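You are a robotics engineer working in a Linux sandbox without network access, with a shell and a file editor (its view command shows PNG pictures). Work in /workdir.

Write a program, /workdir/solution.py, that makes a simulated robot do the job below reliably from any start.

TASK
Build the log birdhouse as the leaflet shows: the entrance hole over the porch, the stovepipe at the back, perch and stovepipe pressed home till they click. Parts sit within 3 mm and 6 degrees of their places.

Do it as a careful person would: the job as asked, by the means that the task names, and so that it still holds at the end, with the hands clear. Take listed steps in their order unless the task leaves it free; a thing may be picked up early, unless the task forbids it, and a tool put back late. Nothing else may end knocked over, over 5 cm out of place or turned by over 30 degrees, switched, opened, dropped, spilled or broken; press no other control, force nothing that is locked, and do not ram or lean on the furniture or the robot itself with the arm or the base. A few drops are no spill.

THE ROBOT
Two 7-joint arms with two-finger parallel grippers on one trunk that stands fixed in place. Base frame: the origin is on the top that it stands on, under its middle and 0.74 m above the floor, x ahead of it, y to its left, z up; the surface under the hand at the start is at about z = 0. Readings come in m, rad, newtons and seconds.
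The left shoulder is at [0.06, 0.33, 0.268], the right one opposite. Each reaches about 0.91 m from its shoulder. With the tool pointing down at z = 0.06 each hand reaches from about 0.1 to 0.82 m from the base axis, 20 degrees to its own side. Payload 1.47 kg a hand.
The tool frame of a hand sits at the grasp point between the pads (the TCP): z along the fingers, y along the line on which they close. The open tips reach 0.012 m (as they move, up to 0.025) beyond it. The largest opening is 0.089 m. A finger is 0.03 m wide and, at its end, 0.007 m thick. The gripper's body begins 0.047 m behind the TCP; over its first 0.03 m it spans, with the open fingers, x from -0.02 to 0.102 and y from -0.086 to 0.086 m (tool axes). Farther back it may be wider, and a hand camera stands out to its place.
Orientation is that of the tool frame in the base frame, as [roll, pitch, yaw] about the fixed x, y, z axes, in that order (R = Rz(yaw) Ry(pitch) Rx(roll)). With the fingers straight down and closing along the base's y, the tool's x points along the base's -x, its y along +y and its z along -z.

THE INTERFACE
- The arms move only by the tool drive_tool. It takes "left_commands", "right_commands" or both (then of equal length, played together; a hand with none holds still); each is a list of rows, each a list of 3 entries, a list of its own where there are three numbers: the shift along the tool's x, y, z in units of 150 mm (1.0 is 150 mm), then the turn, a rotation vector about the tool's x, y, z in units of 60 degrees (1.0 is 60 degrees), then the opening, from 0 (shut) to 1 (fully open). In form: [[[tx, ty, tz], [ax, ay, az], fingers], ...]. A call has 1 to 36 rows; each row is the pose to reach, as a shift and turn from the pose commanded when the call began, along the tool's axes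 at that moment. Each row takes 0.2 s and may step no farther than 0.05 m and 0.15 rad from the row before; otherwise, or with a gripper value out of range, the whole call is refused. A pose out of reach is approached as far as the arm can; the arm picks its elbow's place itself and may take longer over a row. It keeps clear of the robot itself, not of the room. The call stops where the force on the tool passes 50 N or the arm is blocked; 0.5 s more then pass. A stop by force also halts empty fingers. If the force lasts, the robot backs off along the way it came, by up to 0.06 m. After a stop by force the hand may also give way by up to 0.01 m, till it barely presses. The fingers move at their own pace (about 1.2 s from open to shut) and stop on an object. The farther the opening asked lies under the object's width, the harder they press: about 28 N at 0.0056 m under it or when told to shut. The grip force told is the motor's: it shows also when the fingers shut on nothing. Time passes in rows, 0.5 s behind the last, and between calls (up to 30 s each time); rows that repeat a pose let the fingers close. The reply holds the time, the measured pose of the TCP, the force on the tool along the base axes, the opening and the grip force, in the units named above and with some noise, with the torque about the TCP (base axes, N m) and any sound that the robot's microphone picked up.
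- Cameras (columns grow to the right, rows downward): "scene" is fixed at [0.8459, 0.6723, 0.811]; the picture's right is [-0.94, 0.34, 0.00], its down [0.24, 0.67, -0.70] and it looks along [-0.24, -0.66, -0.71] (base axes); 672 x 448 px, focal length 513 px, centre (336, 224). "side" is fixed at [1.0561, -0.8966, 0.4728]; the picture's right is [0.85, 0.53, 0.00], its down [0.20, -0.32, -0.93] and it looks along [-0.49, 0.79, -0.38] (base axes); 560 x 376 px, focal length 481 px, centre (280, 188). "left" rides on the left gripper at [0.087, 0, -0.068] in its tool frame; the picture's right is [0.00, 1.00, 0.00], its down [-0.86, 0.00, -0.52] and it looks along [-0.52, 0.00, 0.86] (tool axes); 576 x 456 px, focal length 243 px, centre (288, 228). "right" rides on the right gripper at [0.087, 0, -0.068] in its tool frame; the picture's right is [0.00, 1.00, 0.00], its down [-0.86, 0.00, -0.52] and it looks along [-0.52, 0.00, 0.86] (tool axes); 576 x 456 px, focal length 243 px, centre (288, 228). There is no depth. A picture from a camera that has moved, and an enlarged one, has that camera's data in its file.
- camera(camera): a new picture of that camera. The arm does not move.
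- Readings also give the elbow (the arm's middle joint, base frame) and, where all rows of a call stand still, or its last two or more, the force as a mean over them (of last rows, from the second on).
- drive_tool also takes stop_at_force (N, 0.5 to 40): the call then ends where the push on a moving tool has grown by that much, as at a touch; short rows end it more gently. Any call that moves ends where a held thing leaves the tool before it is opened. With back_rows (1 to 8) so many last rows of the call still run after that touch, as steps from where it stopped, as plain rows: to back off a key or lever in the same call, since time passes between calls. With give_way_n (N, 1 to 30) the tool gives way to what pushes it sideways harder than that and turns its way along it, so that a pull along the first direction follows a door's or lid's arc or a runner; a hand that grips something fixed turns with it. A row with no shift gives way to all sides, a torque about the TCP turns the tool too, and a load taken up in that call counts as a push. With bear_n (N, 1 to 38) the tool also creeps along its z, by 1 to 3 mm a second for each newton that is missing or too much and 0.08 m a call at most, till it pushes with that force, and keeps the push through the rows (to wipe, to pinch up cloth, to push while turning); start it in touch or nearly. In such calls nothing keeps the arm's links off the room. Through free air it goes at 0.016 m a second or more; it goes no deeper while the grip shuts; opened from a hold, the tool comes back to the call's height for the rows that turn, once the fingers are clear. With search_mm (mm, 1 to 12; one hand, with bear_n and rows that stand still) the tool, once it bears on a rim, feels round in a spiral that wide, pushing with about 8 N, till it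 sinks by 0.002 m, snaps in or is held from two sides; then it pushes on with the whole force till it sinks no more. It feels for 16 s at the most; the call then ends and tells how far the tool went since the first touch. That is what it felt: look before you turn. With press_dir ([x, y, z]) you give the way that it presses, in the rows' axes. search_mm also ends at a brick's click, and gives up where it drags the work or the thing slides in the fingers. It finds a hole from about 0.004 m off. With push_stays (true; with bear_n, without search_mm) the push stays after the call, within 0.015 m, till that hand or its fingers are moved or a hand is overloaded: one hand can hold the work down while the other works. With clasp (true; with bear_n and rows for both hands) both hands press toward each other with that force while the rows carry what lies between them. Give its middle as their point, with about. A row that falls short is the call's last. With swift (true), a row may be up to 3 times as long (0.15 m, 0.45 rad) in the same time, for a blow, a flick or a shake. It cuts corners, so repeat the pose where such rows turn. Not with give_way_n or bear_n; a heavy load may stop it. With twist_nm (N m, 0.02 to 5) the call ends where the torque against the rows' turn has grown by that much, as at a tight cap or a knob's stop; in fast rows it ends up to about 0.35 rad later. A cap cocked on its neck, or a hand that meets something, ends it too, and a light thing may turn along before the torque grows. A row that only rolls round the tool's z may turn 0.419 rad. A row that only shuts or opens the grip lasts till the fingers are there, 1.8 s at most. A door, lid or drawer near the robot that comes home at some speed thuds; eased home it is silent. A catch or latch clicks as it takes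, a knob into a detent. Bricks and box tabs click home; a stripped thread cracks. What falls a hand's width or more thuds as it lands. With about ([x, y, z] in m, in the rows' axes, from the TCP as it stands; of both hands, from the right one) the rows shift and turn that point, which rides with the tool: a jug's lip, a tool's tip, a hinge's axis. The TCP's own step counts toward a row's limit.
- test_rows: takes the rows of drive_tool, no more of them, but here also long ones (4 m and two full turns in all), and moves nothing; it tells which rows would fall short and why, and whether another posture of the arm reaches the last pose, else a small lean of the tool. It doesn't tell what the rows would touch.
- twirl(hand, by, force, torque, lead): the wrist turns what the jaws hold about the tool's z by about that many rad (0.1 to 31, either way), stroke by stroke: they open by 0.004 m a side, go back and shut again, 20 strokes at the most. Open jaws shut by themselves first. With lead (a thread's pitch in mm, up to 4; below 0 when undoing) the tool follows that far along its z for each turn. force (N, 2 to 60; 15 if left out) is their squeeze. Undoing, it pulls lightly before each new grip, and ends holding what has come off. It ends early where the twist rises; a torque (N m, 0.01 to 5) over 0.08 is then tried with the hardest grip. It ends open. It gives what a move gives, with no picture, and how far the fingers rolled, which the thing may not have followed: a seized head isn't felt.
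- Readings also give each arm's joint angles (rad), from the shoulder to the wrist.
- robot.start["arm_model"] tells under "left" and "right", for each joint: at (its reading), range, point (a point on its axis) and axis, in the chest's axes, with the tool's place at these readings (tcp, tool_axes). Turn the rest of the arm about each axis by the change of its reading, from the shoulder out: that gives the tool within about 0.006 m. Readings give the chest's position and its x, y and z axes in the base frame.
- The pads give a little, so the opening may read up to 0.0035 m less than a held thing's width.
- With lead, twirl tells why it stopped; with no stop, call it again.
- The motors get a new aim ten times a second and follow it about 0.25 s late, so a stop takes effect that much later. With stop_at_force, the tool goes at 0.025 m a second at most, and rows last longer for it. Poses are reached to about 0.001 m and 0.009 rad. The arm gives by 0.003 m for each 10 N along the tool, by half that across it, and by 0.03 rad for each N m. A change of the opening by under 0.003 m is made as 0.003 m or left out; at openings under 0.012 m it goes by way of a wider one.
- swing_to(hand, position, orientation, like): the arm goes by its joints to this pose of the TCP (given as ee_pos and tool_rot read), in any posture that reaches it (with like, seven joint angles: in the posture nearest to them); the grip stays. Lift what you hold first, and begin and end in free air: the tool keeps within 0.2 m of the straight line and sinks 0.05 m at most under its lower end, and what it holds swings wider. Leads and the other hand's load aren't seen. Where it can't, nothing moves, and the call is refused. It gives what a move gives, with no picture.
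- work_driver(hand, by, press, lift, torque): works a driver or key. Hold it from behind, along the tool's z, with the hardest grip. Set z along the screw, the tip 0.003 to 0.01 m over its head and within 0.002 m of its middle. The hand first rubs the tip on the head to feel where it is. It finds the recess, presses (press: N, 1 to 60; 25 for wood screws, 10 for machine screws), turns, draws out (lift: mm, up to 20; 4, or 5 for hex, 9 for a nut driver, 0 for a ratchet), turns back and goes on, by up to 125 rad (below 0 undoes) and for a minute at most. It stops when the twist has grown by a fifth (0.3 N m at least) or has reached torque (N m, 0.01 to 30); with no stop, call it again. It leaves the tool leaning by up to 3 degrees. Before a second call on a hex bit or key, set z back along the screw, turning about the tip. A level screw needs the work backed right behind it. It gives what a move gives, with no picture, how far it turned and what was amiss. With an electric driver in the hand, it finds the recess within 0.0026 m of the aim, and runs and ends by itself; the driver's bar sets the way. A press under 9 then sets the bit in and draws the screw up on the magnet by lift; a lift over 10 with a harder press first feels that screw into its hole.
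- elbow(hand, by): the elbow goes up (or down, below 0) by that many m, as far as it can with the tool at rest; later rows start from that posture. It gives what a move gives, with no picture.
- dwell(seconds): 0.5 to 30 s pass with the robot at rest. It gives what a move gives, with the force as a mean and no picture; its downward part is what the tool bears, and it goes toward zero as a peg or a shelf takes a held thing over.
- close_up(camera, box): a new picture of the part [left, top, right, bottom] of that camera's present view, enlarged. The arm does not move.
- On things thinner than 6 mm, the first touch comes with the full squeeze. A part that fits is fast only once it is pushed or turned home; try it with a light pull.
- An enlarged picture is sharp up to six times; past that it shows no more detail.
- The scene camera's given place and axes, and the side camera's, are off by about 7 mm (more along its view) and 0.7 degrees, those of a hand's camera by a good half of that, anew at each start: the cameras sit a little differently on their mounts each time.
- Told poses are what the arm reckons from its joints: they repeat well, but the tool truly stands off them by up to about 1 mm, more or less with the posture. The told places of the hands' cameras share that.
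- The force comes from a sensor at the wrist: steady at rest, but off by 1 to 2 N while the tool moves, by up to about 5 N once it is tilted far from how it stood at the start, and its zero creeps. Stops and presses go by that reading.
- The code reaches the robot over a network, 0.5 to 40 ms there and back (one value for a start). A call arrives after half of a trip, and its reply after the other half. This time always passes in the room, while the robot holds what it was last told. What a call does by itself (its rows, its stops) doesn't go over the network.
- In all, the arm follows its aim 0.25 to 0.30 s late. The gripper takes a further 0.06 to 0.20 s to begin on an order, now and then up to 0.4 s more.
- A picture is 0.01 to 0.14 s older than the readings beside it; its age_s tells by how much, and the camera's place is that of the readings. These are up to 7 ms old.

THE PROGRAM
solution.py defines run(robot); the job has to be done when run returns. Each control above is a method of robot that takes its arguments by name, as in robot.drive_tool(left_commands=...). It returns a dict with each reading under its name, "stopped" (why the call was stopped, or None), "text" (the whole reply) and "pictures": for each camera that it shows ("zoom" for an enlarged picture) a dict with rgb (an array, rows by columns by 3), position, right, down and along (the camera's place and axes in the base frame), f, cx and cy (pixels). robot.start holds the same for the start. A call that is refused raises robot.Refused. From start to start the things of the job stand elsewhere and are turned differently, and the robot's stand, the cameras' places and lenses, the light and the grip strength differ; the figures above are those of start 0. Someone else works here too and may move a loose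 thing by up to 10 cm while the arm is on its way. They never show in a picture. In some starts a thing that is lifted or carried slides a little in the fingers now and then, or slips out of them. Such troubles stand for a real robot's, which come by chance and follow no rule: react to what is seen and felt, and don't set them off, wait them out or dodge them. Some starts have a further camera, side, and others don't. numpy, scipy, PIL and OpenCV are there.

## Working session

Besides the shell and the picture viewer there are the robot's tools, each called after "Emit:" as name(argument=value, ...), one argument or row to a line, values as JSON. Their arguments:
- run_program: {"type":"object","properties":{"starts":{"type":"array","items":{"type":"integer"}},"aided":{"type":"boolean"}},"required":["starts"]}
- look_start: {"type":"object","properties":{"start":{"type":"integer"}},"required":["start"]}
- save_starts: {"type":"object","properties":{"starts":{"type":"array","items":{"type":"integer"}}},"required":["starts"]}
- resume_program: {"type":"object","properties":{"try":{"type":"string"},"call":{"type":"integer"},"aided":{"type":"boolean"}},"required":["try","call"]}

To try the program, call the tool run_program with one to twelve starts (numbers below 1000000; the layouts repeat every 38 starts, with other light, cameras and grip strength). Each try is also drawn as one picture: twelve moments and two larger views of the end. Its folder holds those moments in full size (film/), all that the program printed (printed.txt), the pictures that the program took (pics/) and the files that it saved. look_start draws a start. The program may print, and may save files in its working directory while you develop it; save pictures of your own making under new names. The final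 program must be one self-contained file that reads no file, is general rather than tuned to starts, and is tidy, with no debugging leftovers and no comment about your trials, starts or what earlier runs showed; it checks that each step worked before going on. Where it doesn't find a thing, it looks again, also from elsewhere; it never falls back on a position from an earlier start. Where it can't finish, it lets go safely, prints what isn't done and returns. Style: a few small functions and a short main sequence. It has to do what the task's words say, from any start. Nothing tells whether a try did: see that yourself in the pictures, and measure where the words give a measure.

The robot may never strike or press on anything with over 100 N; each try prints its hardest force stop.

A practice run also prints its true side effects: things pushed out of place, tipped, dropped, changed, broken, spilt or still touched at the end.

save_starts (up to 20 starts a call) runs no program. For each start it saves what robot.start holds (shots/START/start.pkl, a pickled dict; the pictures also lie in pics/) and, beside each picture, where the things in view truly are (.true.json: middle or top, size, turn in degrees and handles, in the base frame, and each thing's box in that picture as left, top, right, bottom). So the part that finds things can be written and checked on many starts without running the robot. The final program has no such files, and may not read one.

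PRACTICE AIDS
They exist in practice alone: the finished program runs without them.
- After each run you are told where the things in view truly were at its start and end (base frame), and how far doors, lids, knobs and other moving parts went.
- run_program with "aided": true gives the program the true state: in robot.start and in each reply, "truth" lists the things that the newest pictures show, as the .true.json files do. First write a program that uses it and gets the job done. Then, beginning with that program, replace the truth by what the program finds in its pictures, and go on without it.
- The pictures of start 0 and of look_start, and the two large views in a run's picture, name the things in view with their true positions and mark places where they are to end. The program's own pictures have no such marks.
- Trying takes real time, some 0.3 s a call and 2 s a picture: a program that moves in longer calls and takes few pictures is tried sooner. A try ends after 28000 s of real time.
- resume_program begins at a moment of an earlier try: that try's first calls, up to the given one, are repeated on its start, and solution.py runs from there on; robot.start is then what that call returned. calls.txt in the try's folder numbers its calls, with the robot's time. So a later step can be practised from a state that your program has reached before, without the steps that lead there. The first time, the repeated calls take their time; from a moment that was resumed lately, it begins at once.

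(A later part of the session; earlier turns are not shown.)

```bash
cd /workdir && wc -l src/*.py && cat src/c_arm.py
```

```text
  235 src/a_geom.py
  191 src/b_view.py
  106 src/b_zsearch.py
  100 src/b_zzfind.py
  202 src/c_arm.py
  196 src/d_plan.py
  244 src/e_bench.py
  460 src/f_build.py
 1734 total


# ---------------------------------------------------------------- the arms

class Arm:
    def __init__(self, robot, name):
        self.robot, self.name, self.side = robot, name, 1 if name == 'left' else -1
        model, chest = robot.start['arm_model'][name], np.multiply(robot.start['chest position'], 1000)
        self.rest, self.axes = np.array(model['at']), np.array(model['axis'])
        self.axes /= norm(self.axes, axis=1)[:, None]
        self.pivots = np.multiply(model['point'], 1000) + chest
        self.rest_tool = frame(np.multiply(model['tcp'], 1000) + chest, np.transpose(model['tool_axes']))
        self.limits = np.transpose(model['range'])
        self.lens, self.offset, self.board_colour = LENS, np.zeros(3), None
        self.leaflet_top = np.array([(140, -275, 262), (140, 275, 262)])
        self.parking = shift(380, self.side * 440, 270) @ turn('z', self.side * 90) @ DOWN
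        self.clicked, self.skew = False, np.zeros(3)
        self.read(robot.start)
        self.aim, self.opening = self.tool, self.gap

    def shift_by(self, offset):
        """Corrects where the arm reckons that it is."""
        self.offset, self.aim, self.tool = self.offset + offset, shift(*offset) @ self.aim, shift(*offset) @ self.tool

    def read(self, reply):
        def reading(key):
            return np.array(reply[f'{self.name}_{key}'])
        rotation = Rotation.from_euler('xyz', reading('tool_rot')).as_matrix()
        self.tool = frame(reading('ee_pos') * 1000 + self.offset + self.skew, rotation)
        self.joints, self.gap, self.force = reading('joint angles'), reading('finger_gap') * 1000, reading('force')
        self.reply, self.clicked = reply, self.clicked or 'snap' in str(reply.get('heard'))

    def chain(self, joints):
        """For rows of joint angles: the tool's pose, and the place and direction of each joint's axis."""
        pose, pivots, axes = np.tile(np.eye(4), (len(joints), 1, 1)), [], []
        for angles, pivot, axis in zip((joints - self.rest).T, self.pivots, self.axes):
            pivots.append(carry(pose, pivot[None])[:, 0])
            axes.append(pose[:, :3, :3] @ axis)
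            step = np.tile(np.eye(4), (len(joints), 1, 1))
            step[:, :3, :3] = Rotation.from_rotvec(angles[:, None] * axis).as_matrix()
            step[:, :3, 3] = pivot - step[:, :3, :3] @ pivot
            pose = pose @ step
        return pose @ self.rest_tool, np.stack(pivots, 1), np.stack(axes, 1)

    def solve(self, poses, joints):
        """Joint angles for the poses, found from these on with the upper arm's roll kept, and whether they serve."""
        for _ in range(14):
            tool, pivots, axes = self.chain(joints)
            error = np.c_[(poses[:, :3, 3] - tool[:, :3, 3]) / 300,
                          Rotation.from_matrix(poses[:, :3, :3] @ tool[:, :3, :3].transpose(0, 2, 1)).as_rotvec()]
            rates = np.concatenate([np.cross(axes, tool[:, None, :3, 3] - pivots) / 300, axes], 2)
            rates[:, 2] = 0
            step = np.linalg.solve(rates @ rates.transpose(0, 2, 1) + 0.002 * np.eye(7), rates @ error[..., None])
            joints = joints + step[..., 0].clip(-0.5, 0.5)
        return joints, norm(error, axis=1) < 0.01

    def postures(self, poses):
        """Elbow-up joint angles for each pose, and how strained they are (infinitely, where it is out of reach).

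        To the arm's own side, the upper arm rolls so that the shoulder's housing stays turned away from the leaflet.
        """
        wrist = carry(poses, np.array([[0, 0, -247]]))[:, 0] - self.pivots[1]
        inward = -self.side * np.arctan2(wrist[:, 1], wrist[:, 0])
        joints = np.tile([0, 0.2, 0, 1.7, 0, 1.25, 0], (len(poses), 1))
        joints[:, 2] = np.clip(inward - 0.5, -0.9, 0)
        joints[:, 0] = inward - joints[:, 2]
        left_over = poses[:, :3, :3].transpose(0, 2, 1) @ self.chain(joints)[0][:, :3, :3]
        joints[:, 6] = -np.arctan2(left_over[:, 1, 0] - left_over[:, 0, 1], left_over[:, 0, 0] + left_over[:, 1, 1])
        joints[:, 6] *= np.sign(self.axes[6] @ self.rest_tool[:3, 2])
        joints, fine = self.solve(poses, joints)
        joints[:, 6] = (joints[:, 6] + np.pi) % (2 * np.pi) - np.pi
        _, pivots, axes = self.chain(joints)
        room, height = self.room(axes), pivots[:, 4, 2]
        fine &= ((joints > self.limits[0] + 0.15) & (joints < self.limits[1] - 0.15)).all(1) & (room > 0.97)
        fine &= (joints[:, 3] > 0.65) & (joints[:, 5] > 0.3) & (np.abs(joints[:, 4]) < 2.2)
        fine &= (self.side * poses[:, 1, 3] > -170) & (height > 150)
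        strain = (ramp(joints[:, 1], 0.7, 1.2) + ramp(joints[:, 5], 0.7, 0.3) + 0.1 * np.abs(joints[:, 6])
                  + ramp(height, 200, 150) + np.interp(joints[:, 3], (0.65, 0.8, 0.9, 1), (10, 3, 0.7, 0))
                  + np.interp(room, (0.97, 1.05, 1.12, 1.3), (24, 10, 1, 0)))
        return joints, np.where(fine, strain, np.inf)

    def room(self, axes):
        """How far the leaflet's top edge is from the upper arm, in units of the arm's own half thickness."""
        edge = np.linspace(*self.leaflet_top, 40) - self.pivots[1]
        upward = axes[:, 2] * np.sign(axes[:, 2, 2:])
        beside, along, below = (axis @ edge.T for axis in (axes[:, 1], upward, np.cross(axes[:, 1], upward)))
        return np.cbrt(np.abs(beside / np.interp(along, (100, 230), (135, 60))) ** 3
                       + (np.hypot(below, along.clip(None, 0)) / np.interp(along, (60, 85), (68, 76))) ** 3).min(1)

    def drive(self, poses, opening=None, **options):
        """Plays the poses as rows. Returns whether the robot stopped before their end."""
        self.opening = self.opening if opening is None else opening
        fingers = float(np.clip((self.opening - 0.5) / 88.5, 0, 1))
        for first in range(0, len(poses), 20):
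            steps = [untwist(inv(self.aim) @ pose) for pose in poses[first:first + 20]]
            rows = [[(step[:3] / 150).tolist(), (step[3:] / 60).tolist(), fingers] for step in steps]
            self.read(self.robot.drive_tool(**{self.name + '_commands': rows}, **options))
            self.aim = poses[first:first + 20][-1]
            if self.reply['stopped'] or 'out of reach' in self.reply['text']:
                self.aim = self.tool
                return True
        return False

    def rows(self, goal, step=45):
        """Poses on the straight line to the goal."""
        distance, angle = apart(self.aim, goal)
        return list(between([self.aim, goal], int(max(distance / step, angle / 7.5)) + 1)[1:])

    def move(self, poses, opening=None, rest=0):
        """Goes through free air, then rests for some rows."""
        if self.drive(poses + poses[-1:] * rest, opening):
            raise Trouble(f'the {self.name} arm was stopped ({self.reply["stopped"] or "out of reach"})')

    def slide(self, goal, opening=None, rest=0):
        self.move(self.rows(goal), opening, rest)

    def feel(self, goal, force=5, step=15):
        """Goes toward the goal till it touches something. Returns how far short of the goal that was."""
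        stopped = self.drive(self.rows(goal, step), stop_at_force=force)
        if 'left the tool' in str(self.reply['stopped']):
            raise Trouble('the part slipped out of the fingers')
        return stopped * norm(goal[:3, 3] - self.tool[:3, 3])

    def press(self, force):
        """Bears down on what the hand touches, giving way sideways so that the push stays straight."""
        self.bear([self.aim] * 5, force, give_way_n=1)

    def jiggle(self, radius):
        """Bears down lightly while circling."""
        circle = [shift(radius * np.cos(angle), radius * np.sin(angle)) @ self.aim for angle in CIRCLE[::4]]
        self.bear(circle + [self.aim] * 2, 5 + self.force[2].clip(-3, 3))

    def bear(self, poses, force, **options):
        self.drive(poses, bear_n=force, press_dir=(-self.aim[2, :3]).tolist(), **options)
        self.aim = self.tool

    def grip(self, opening):
        self.drive([self.aim], opening)

    def route(self, goal, points, skyline, stride):
        """Poses by which to swing to the goal, lifted so that the points clear the skyline, and their joint angles.

        A swing may also go straight from stop to stop, so that way has to be clear too and not to stretch the elbow.
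        """
        end = self.postures(goal[None])[0][0]
        fewest = int(max(norm(goal[:2, 3] - self.aim[:2, 3]) / 330, np.abs(end - self.joints)[:6].max() / 1.5)) + 1
        joints = np.linspace(self.joints, end, 16 * fewest + 1)
        poses, steps = self.chain(joints)[0], np.arange(len(joints))
        poses[0], poses[-1] = self.aim, goal
        stops = poses[::stride]
        swept = carry(np.stack([poses, between(stops, stride)]), points)
        lacking = (skyline[cells_of(swept)] - swept[..., 2]).max((0, 2))
        needed = np.interp(steps, steps[::stride], stops[:, 2, 3]) + lacking
        stops[:, 2, 3] = np.maximum(stops[:, 2, 3], maximum_filter1d(needed, 2 * stride + 1)[::stride])
        joints, reached = self.solve(between(stops, stride), joints)
        least = np.clip(np.interp(steps, steps[::stride], joints[::stride, 3]) - 0.1, 0.5, 1)
        return (stops, joints[::stride]) if reached[1:].all() and (joints[1:, 3] > least[1:]).all() else None

    def swing(self, goal, like):
        """Goes to the goal by the joints, into a posture like the given one. Returns whether there was a way."""
        try:
            self.read(self.robot.swing_to(hand=self.name, like=like.tolist(),
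                                          position=((goal[:3, 3] - self.offset - self.skew) / 1000).tolist(),
                                          orientation=Rotation.from_matrix(goal[:3, :3]).as_euler('xyz').tolist()))
        except self.robot.Refused:
            return False
        self.aim = self.tool if self.reply['stopped'] else goal
        if self.reply['stopped']:
            raise Trouble(f'the {self.name} arm was stopped ({self.reply["stopped"]})')
        return True

    def cross(self, goal, points, skyline):
        """Swings over the skyline to the goal or to right above it, in shorter swings where long ones won't do."""
        for stride in (16, 8, 4, 2):
            route = self.route(goal, points, skyline, stride)
            if route:
                stops, joints = route
                if stops[0, 2, 3] > self.aim[2, 3] + 1:
                    self.slide(stops[0])
                if all(self.swing(stop, like) for stop, like in zip(stops[1:], joints[1:])):
                    return
        raise Trouble(f'the {self.name} arm cannot reach that far')

    def picture(self):
        view = View(self.robot.camera(camera=self.name)['pictures'][self.name], self)
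        self.skew = self.skew + view.tool[:3, 3] - self.tool[:3, 3]
        self.aim = self.tool = view.tool
        return view

    def close_up(self, view, points):
        """An enlarged picture of the part of the view that holds the points."""
        places = view.project(points)
        half = view.size * np.clip(((np.ptp(places, axis=0) + 30) / view.size).max(), 0.25, 1) / 2
        middle = np.clip((places.min(0) + places.max(0)) / 2, half, view.size - half)
        corners = np.r_[middle - half, middle + half].astype(int).tolist()
        return View(self.robot.close_up(camera=self.name, box=corners)['pictures']['zoom'], self)


def viewpoint(target, distance, azimuth, elevation):
    """The tool's pose that puts its camera at this distance and bearing from the target."""
    sight = shift(*target) @ turn('z', azimuth) @ turn('y', 90 - elevation) @ DOWN
    return sight @ shift(z=-distance) @ turn('y', 22) @ shift(*-LENS[:3, 3])
```

```bash
cd /workdir && cat src/f_build.py
```

```text
# ---------------------------------------------------------------- choosing the next move

def havens(bench, part, count, shunning=()):
    """For each way round, the roomiest few places on the board to set the part down: pairs of cost and pose."""
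    taken = (relief(bench.others(part)) > 0) | (np.abs(bench.floor - bench.base.pose[2, 3] - BOARD) > 1)
    room = cv2.distanceTransform(np.uint8(~taken), cv2.DIST_L2, 3)
    places, found = level(np.arange(390, 680, 10), np.arange(-420, 421, 10), 0).reshape(-1, 3), []
    for yaw in range(0, 360, 30):
        around = room[cells_of(places[:, None] + carry(turn('z', yaw), part_skin(part.kind, 9)))].min(1)
        cost = (3 * ramp(around, 40, 8) + ramp(places[:, 0], 560, 680) + 1e3 * (around < 8)
                + norm(places[:, :2] - part.pose[:2, 3], axis=1) / 300)
        for spot in shunning:
            cost += 6 * ramp(norm(places[:, :2] - spot[:2, 3], axis=1), 200, 100)
        for _ in range(count):
            best = cost.argmin()
            if cost[best] < 1e3:
                found.append((cost[best], bench.lying(part, *places[best, :2], yaw)))
            cost += 1e3 * (norm(places - places[best], axis=1) < 70)
    return sorted(found, key=lambda haven: haven[0])


def set_downs(kind, places):
    """The poses in which a hand may leave a part at these places; a log may be left rolled."""
    rolls = (0, 30, -30, 55, -55) if kind == 'log' else (0,)
    return [(cost + abs(angle) / 8 + drop / 2, shift(z=drop) @ pose @ turn('x', angle))
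            for cost, pose in places for angle in rolls for drop in (0, 4)]


def detour(bench, part, goals, direct):
    """The best move, if any, to a place from which the part's goal is easier to reach than by the direct move."""
    clutter, places, limit = bench.clutter(part), [], direct.cost - 2.5 if direct else 14
    if not can_grip(bench.arms, part, clutter):
        return None
    for cost, pose in havens(bench, part, 3):
        bound = min([limit] + [total + 2 - cost for total, _ in places])
        onward = cheapest(bench.arms, Part(part.kind, pose), goals, clutter, bound)
        if onward:
            places.append((cost + onward.cost, pose))
    places.sort(key=lambda place: place[0])
    for first in range(0, len(places), 4):
        move = cheapest(bench.arms, part, set_downs(part.kind, places[first:first + 4]), clutter,
                        direct.cost + places[0][0] if direct else 45)
        if move or direct:
            return move
    return None


def neighbours(bench, spot, part):
    """The loose parts near the spot, other than this one, nearest first."""
    distances = {other: norm(carry(other.pose, part_skin(other.kind, 9))[:, :2] - spot[:2, 3], axis=1).min()
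                 for other in bench.loose() if other is not part}
    return sorted((other for other in distances if distances[other] < 110), key=distances.get)


def take_away(bench, parts, shunning):
    """A move, if any, that takes one of the parts, the first if it can, far from the shunned poses."""
    for part in parts:
        places = havens(bench, part, 1, shunning)[:6]
        move = places and cheapest(bench.arms, part, set_downs(part.kind, places), bench.clutter(part))
        if move:
            return move
    return None


def clear_way(bench, part, seat):
    """A move, if any, that takes away a loose part which keeps the hand from this one or from its seat."""
    stuck = not can_grip(bench.arms, part, bench.clutter(part))
    near = neighbours(bench, part.pose if stuck else seat, part)
    if stuck and not can_grip(bench.arms, part, bench.clutter(part, *near)):
        return None
    near.sort(key=lambda other: stuck and not can_grip(bench.arms, part, bench.clutter(part, other)))
    return take_away(bench, near, (part.pose, seat))


def next_move(bench, parts, seat):
    """A move that seats one of the parts, or else one that prepares for that; None if no grasp serves."""
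    parts = sorted(parts, key=lambda part: norm(part.pose[:2, 3] - seat[:2, 3]))
    goals, move = seats(parts[0].kind, seat), None
    if parts[0].overturned:
        return turn_over(bench.arms, parts[0], bench.clutter(parts[0])) or clear_way(bench, parts[0], seat)
    for part in parts:
        move = cheapest(bench.arms, part, goals, bench.clutter(part), move.cost if move else 30) or move
        if move and move.cost < 3.5:
            break
    if move:
        move.seat = seat
    for part in parts:
        if not move or (move.seat is seat and move.part is part and move.cost > 7 + 3 * (part.kind in PLUGS)):
            move = detour(bench, part, goals, move) or move
    for part in parts:
        move = move or clear_way(bench, part, seat)
    return move


# ---------------------------------------------------------------- handling parts

def confirm(bench, move):
    """Makes sure that the part is still where the move was planned for, and corrects for small errors."""
    part, before, view = move.part, move.part.pose, move.arm.picture()
    view.cover(bench.others(part))
    if len(marks(part.shape, part.pose, [view])) >= 30 and bench.refine(part, [view]) < 0.5:
        bench.lose(part)
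    distance, angle = apart(move.origin, part.pose)
    if part not in bench.parts or distance > 4 or angle > 8:
        raise Trouble(f'the {part.kind} is not where it was')
    if part.kind == 'log':
        move.grasp = turn('x', roll(before) - roll(part.pose)) @ move.grasp


def fetch(bench, move):
    """Grips the part and lifts it a little. A sill is widest at the bottom, so the fingertips feel for the board."""
    arm, part = move.arm, move.part
    bench.tried.append(part.pose @ move.grasp)
    bench.travel(arm, part.pose @ move.grasp @ shift(z=-BACK), opening=move.opening)
    for _ in range(2):
        confirm(bench, move)
        tool = part.pose @ move.grasp
        if apart(arm.aim, tool @ shift(z=-BACK))[0] < 1.5:
            break
        arm.slide(tool @ shift(z=-BACK), rest=2)
    deeper, bench.handling = 3 * (part.kind == 'sill'), move
    if arm.feel(tool @ shift(z=-4), 6) > 1 or arm.feel(tool @ shift(z=deeper), 4, 1) > 2 + deeper:
        raise Trouble(f'the fingers met something beside the {part.kind}')
    arm.grip(0)
    check_grip(move)
    arm.move(arm.rows(shift(z=12) @ tool, 4), rest=2)
    measure_grasp(bench, move)


def overhangs(bench, sill):
    """Whether the sill slopes over the board's front edge, where it is hard to grip."""
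    lying = bench.lying(sill, *sill.pose[:2, 3], heading(sill.pose))
    return lying[0, 3] > bench.base.pose[0, 3] + FRONT - 10 and lying[2, 2] < 0.995


def rakings(sill, edge):
    """Costs and poses for the shut fingers to draw the sill against the board's edge, and then up over it."""
    tips, costs, ways = np.concatenate([corners[corners[:, 2] > 15] for corners, _ in pads(0)]), [], []
    path = [(sill.pose[0, 3] + 21, 3), (edge + 12, 3), (edge + 4, 12), (edge - 14, 12)]
    for pitch, lean, flip in itertools.product(both(20, 30, 40), (0, 5, 10, 20), (0, 180)):
        tool = turn('y', -lean) @ turn('x', pitch) @ turn('z', flip) @ DOWN
        corners = carry(tool, tips)
        tool = shift(-corners[:, 0].min(), -corners[:, 1].mean(), -corners[:, 2].min()) @ tool
        costs.append(abs(pitch) / 30 + lean / 5)
        ways.append([shift(x, sill.pose[1, 3], z) @ tool for x, z in path])
    return np.array(costs), np.array(ways)


def rake(bench, sill):
    """Draws the sill onto the board, if the fingers can get behind it, and finds it there."""
    (own, ways), clutter = rakings(sill, bench.base.pose[0, 3] + FRONT), bench.clutter(sill)
    costs = own + [clutter.cost(arm, ways.reshape(-1, 4, 4), 0, 1).reshape(-1, 4).max(1) for arm in bench.arms]
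    side, best = np.unravel_index(costs.argmin(), costs.shape)
    if costs.min() < 30:
        arm, above = bench.arms[side], ways[best, 0] @ shift(z=-BACK)
        bench.travel(arm, above, opening=0)
        arm.slide(above, rest=2)
        confirm(bench, Move(0, arm, sill, None, None, 0))
        for pose, step in zip(ways[best], (5, 2, 1, 2)):
            if arm.feel(pose, 3.5, step) > 3:
                break
        arm.slide(arm.aim @ shift(z=-BACK))
        bench.lose(sill)
        bench.find_missing()


def gripping(move):
    return move.arm.opening == 0 and -7 < move.arm.gap - move.grip.width < 2.5


def check_grip(move):
    if not gripping(move):
        raise Trouble(f'the {move.part.kind} is not in the fingers')


SLIPS = [np.zeros(6)] + [np.eye(6)[k] * size * sign for k, size in ((0, 4), (0, 9), (2, 4), (4, 5), (4, 12))
                         for sign in (1, -1)]


def measure_grasp(bench, move):
    """Sees how the part sits in the fingers."""
    check_grip(move)
    arm, shape = move.arm, move.part.shape
    view = arm.picture()
    view.cover([part for part in bench.loose() if part is not move.part])
    pose = view.tool @ inv(move.grasp)
    grasp = inv(move.grip.axes) @ move.grasp
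    axes = move.grip.axes @ shift((grasp @ shift(z=18))[0, 3]) @ turn('x', roll(grasp))
    spread = np.array([3, 0.4, 2, 6 if move.part.kind in ('log', 'sill') else 0.3, 3, 0.3])
    kept = align(shape, pose, [view], spread * (0.3, 1, 0.3, 1, 0.3, 1), (3, 2, 1.5), axes)
    slipped = max((align(shape, pose @ axes @ twist(slip) @ inv(axes), [view], spread, reaches, axes)
                   for slip in SLIPS for reaches in ((12, 8, 5, 3, 2), (5, 3, 2))),
                  key=lambda pose: evidence(shape, pose, [view]))
    move.part.pose = slipped if evidence(shape, slipped, [view]) > evidence(shape, kept, [view]) + 7 else kept
    seen = marks(shape, move.part.pose, [view])
    if len(seen) > 40 and seen.mean() < 0.4:
        raise Trouble(f'the {move.part.kind} sits oddly in the fingers')
    move.grasp = inv(move.part.pose) @ view.tool


def hold_over(bench, move, height):
    """Brings the part to this height over its goal, checking how it sits in the fingers."""
    arm, pose, width = move.arm, shift(z=height) @ move.goal, move.grip.width
    if norm(arm.aim[:2, 3] - (pose @ move.grasp)[:2, 3]) > 15 or apart(arm.aim, pose @ move.grasp)[1] > 5:
        bench.travel(arm, pose @ move.grasp, move)
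    else:
        arm.slide(pose @ move.grasp, rest=2)
    for _ in range(4):
        measure_grasp(bench, move)
        lowest = shift(z=6) @ move.goal @ move.grasp
        if np.isinf(bench.clutter(move.part).cost(arm, lowest[None], width, width + 2)[0]):
            raise Trouble(f'the {move.part.kind} has slipped too far in the fingers')
        distance, angle = apart(move.part.pose, pose)
        arm.slide(pose @ move.grasp, rest=2)
        if distance < 2.5 and angle < 2:
            break


def lower(move):
    """Lowers the part till it rests. Returns how high over its goal that is."""
    tool = move.goal @ move.grasp
    if move.arm.feel(shift(z=7) @ tool, 8) < 2:
        move.arm.feel(shift(z=-2.5) @ tool, 4, 1)
    return clearance(move)


def clearance(move):
    return move.arm.tool[2, 3] - (move.goal @ move.grasp)[2, 3]


def let_go(bench, move):
    arm, bench.handling = move.arm, None
    arm.grip(max(arm.gap, move.grip.width) + 6)
    arm.drive(arm.rows(arm.aim @ shift(z=-BACK)) + [arm.aim @ shift(z=-BACK)] * 2)


def set_down(bench, move):
    """Sets the part down on the board, or the roof on the gables."""
    hold_over(bench, move, 20)
    if lower(move) > 6:
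        raise Trouble(f'the {move.part.kind} met something on its way down')
    let_go(bench, move)
    move.part.pose = move.goal


def aim_at_board(bench, move, places):
    """Makes the handiest of these places, or of a few roomy ones, the goal for a part that is already held."""
    places = places + set_downs(move.part.kind, havens(bench, move.part, 2))
    tools = np.array([pose @ move.grasp for _, pose in places])
    costs = bench.clutter(move.part).cost(move.arm, tools, move.grip.width, move.grip.width + 6)
    move.goal = places[np.argmin(costs + [cost for cost, _ in places])][1]


def pass_on(bench, giving):
    """Passes the part to the other hand. Returns that hand's move, which ends on the board."""
    taking, taker = giving.sequel, giving.sequel.arm
    hold_over(bench, giving, 0)
    tool, bench.working = giving.goal @ taking.grasp, taker
    bench.travel(taker, tool @ shift(z=-2 * BACK), opening=taking.opening)
    taker.slide(tool @ shift(z=-2 * BACK))
    taker.slide(tool @ shift(z=-BACK), rest=2)
    if taker.feel(tool, 5) < 1.5:
        taker.grip(0)
    leaving, staying = (giving, taking) if gripping(taking) else (taking, giving)
    let_go(bench, leaving)
    leaving.arm.slide(leaving.arm.aim @ shift(z=-BACK))
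    bench.working, bench.handling = leaving.arm, staying
    bench.park()
    bench.working = staying.arm
    measure_grasp(bench, taking)
    aim_at_board(bench, taking, [])
    return taking


# Where to feel for a hole or a pin: mostly along the camera's line of sight, in which it measures worst.
PROBES = sorted(itertools.product(both(1.6, 3.2, 4.8), both(1.5)), key=lambda probe: np.abs(probe) @ (1, 2.5))


def thread(bench, move):
    """Lowers a sill, log or gable over its two pins."""
    mouth = bench.base.pose[2, 3] + 81 + (0 if move.part.kind == 'sill' else 10.5) - move.goal[2, 3]
    for probe in PROBES[:9]:
        hold_over(bench, move, mouth + 7)
        move.arm.slide(move.goal @ shift(*probe, mouth + 5) @ move.grasp)
        if move.arm.feel(move.goal @ shift(*probe, mouth - 8) @ move.grasp, 3.5, 1.5) < 4:
            break
    else:
        raise Trouble(f'the {move.part.kind} did not go over the pins')
    move.goal = move.goal @ shift(*probe)
    lower(move)
    for _ in range(2):
        for radius in (1.2, 1.8, 2.4, 1.5, 2.1):
            if clearance(move) > 1.3:
                move.arm.jiggle(radius)
        if clearance(move) < 2.1:
            return let_go(bench, move)
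        measure_grasp(bench, move)
    raise Trouble(f'the {move.part.kind} did not go all the way down')


def plug(bench, move):
    """Starts the perch in its hole, or the stovepipe on its peg."""
    move.arm.clicked, slack = False, move.goal[2, 3] - move.seat[2, 3]
    sight = turn('z', heading(move.goal @ move.grasp @ UPRIGHT))
    for probe in PROBES:
        hold_over(bench, move, 14)
        tool = shift(*sight[:2, :2] @ probe) @ move.goal @ move.grasp
        move.arm.slide(shift(z=13 - slack) @ tool, rest=1)
        if move.arm.feel(tool, 6, 1) + slack < 4.5:
            return let_go(bench, move)
    raise Trouble(f'the {move.part.kind} did not find its place')


def press_home(bench, part):
    """Feels with the fingertips whether the perch or the stovepipe stands, and presses on it till it clicks."""
    arm, top = bench.working, carry(part.pose, part_skin(part.kind, 9))[:, 2].max() + fingertip(0)
    tools = np.array([shift(*part.pose[:2, 3], top) @ turn('z', yaw) @ DOWN for yaw in range(0, 360, 30)])
    tool = tools[bench.clutter(part).cost(arm, tools, 2, 4).argmin()]
    bench.travel(arm, shift(z=20) @ tool, opening=0)
    arm.slide(shift(z=12) @ tool, rest=2)
    standing = arm.feel(shift(z=-4) @ tool, 4, 1) > 0
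    for force in (10, 15, 20, 26, 32, 38):
        if standing and not arm.clicked:
            arm.press(force)
    arm.slide(shift(z=BACK) @ tool, rest=2)
    if not standing:
        bench.lose(part)
        raise Trouble(f'the {part.kind} is not in its place')
    if not arm.clicked:
        raise Trouble(f'the {part.kind} did not click')


def back_out(bench):
    """Ends a move that went wrong. A part that is still in the fingers is set down on the board.

    One that slipped out right over its seat may well have fallen into it, and is returned to be checked.
    """
    move = bench.handling
    if not move:
        return None
    part, held = move.part, gripping(move)
    if held:
        aim_at_board(bench, move, [(4, move.origin)])
        bench.travel(move.arm, shift(z=20) @ move.goal @ move.grasp, move)
        lower(move)
    part.pose = move.arm.aim @ inv(move.grasp)
    if not held and move.seat is not None and norm(part.pose[:2, 3] - move.seat[:2, 3]) < 8:
        part.pose, part.placed = move.seat, True
    elif not (held and clearance(move) < 2):
        bench.lose(part)
    let_go(bench, move)
    return part if part.placed else None


# ---------------------------------------------------------------- the job

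def candidates(bench, name):
    """The loose parts that may go in next. Gables are told apart by the hole, the roof's ends by the peg."""
    kind = name.split()[-1]
    parts = [part for part in bench.loose() if part.kind == kind]
    overturned = [part for part in parts if part.overturned]
    if name == 'entrance gable' and not overturned:
        changes = [entrance(gable, bench.side_views(gable)) for gable in parts]
        parts = [gable for gable, change in zip(parts, changes) if change == max(changes) > 0.15]
    if kind == 'roof' and parts:
        parts[0].pose = fit('roof', parts[0].pose, bench.side_views(parts[0]))
    return overturned or [part for part in parts if bench.raised(part)] or parts


def uncover(bench, kind, parts, seat):
    """Takes away the nearest thing that may hide or prop a part which can't be found or gripped."""
    for part in (parts or [part for part in bench.lost if part.kind == kind])[:1]:
        move = take_away(bench, neighbours(bench, part.pose, part), (part.pose, seat))
        if move:
            fetch(bench, move)
            set_down(bench, move)
    if parts:
        bench.lose(parts[0])


def advance(bench, name, seat):
    """Makes one move toward putting the named part in. Returns the part once it is in."""
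    kind = name.split()[-1]
    spare = kind == 'log' and any(part.kind == kind for part in bench.loose())
    if not bench.searched or (kind in bench.missing() and not spare):
        bench.find_missing()
    for _ in range(2 * (kind == 'sill')):
        for sill in [part for part in bench.loose() if part.kind == kind and overhangs(bench, part)]:
            rake(bench, sill)
    parts = candidates(bench, name)
    move = parts and next_move(bench, parts, seat)
    if not move:
        uncover(bench, kind, parts, seat)
        raise Trouble(f'the fingers cannot get at the {name}' if parts else f'the {name} was not found')
    fetch(bench, move)
    if move.seat is None:
        return set_down(bench, pass_on(bench, move) if move.sequel else move)
    {'roof': set_down, 'perch': plug, 'stovepipe': plug}.get(kind, thread)(bench, move)
    move.part.pose, move.part.placed = seat, True
    return move.part


def check_seat(bench, part):
    """Looks whether the part is in its place, first from where the hand is."""
    views = [bench.working.picture()]
    for bearing in (None, 0, 90):
        if bearing is not None:
            views.append(bench.look(part.pose[:3, 3] + (0, 0, 25), 230, [bearing + k for k in (20, -20, 160, 200)], 58))
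        views = [view for view in views if view]
        for view in views:
            view.cover(bench.others(part))
        pose = align(part.shape, part.pose, views, (1.5, 1.5, 1.5, 1.5, 1.5, 1.5))
        distance, angle = apart(pose, part.pose)
        if support(part.shape, pose, views) > 0.6 and distance < 3 and angle < 5:
            part.pose = pose if part.kind == 'roof' else part.pose
            return
    part.pose, part.placed = pose, False
    if support(part.shape, pose, views) < 0.6:
        bench.lose(part)
    raise Trouble(f'the {part.kind} is not in its place')


def install(bench, name, seat):
    """Puts the named part in, in as many moves and attempts as it takes."""
    part, troubles = None, Counter()
    for _ in range(16):
        try:
            part = back_out(bench) or part
            part = part if part and part.placed else advance(bench, name, bench.bed(name).pose @ seat)
            if part:
                return (press_home if part.kind in PLUGS else check_seat)(bench, part)
        except (Trouble, bench.refusal) as trouble:
            print(f'{name}: {trouble}')
            troubles[str(trouble)] += 1
            if troubles[str(trouble)] > 4:
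                break
    raise Trouble(f'the {name} could not be put in')


def withdraw(bench):
    """Sets down what a hand still holds, and takes the hands clear."""
    for step in (back_out, Bench.park):
        try:
            step(bench)
        except (Trouble, bench.refusal) as trouble:
            print(trouble)


def run(robot):
    bench, steps = Bench(robot), list(STEPS)
    try:
        get_to_know(bench)
        while steps:
            install(bench, *steps[0])
            steps.pop(0)
    except (Trouble, robot.Refused) as trouble:
        print(f'Stopped: {trouble}. Not put in: {", ".join(name for name, _ in steps)}.')
    withdraw(bench)
```

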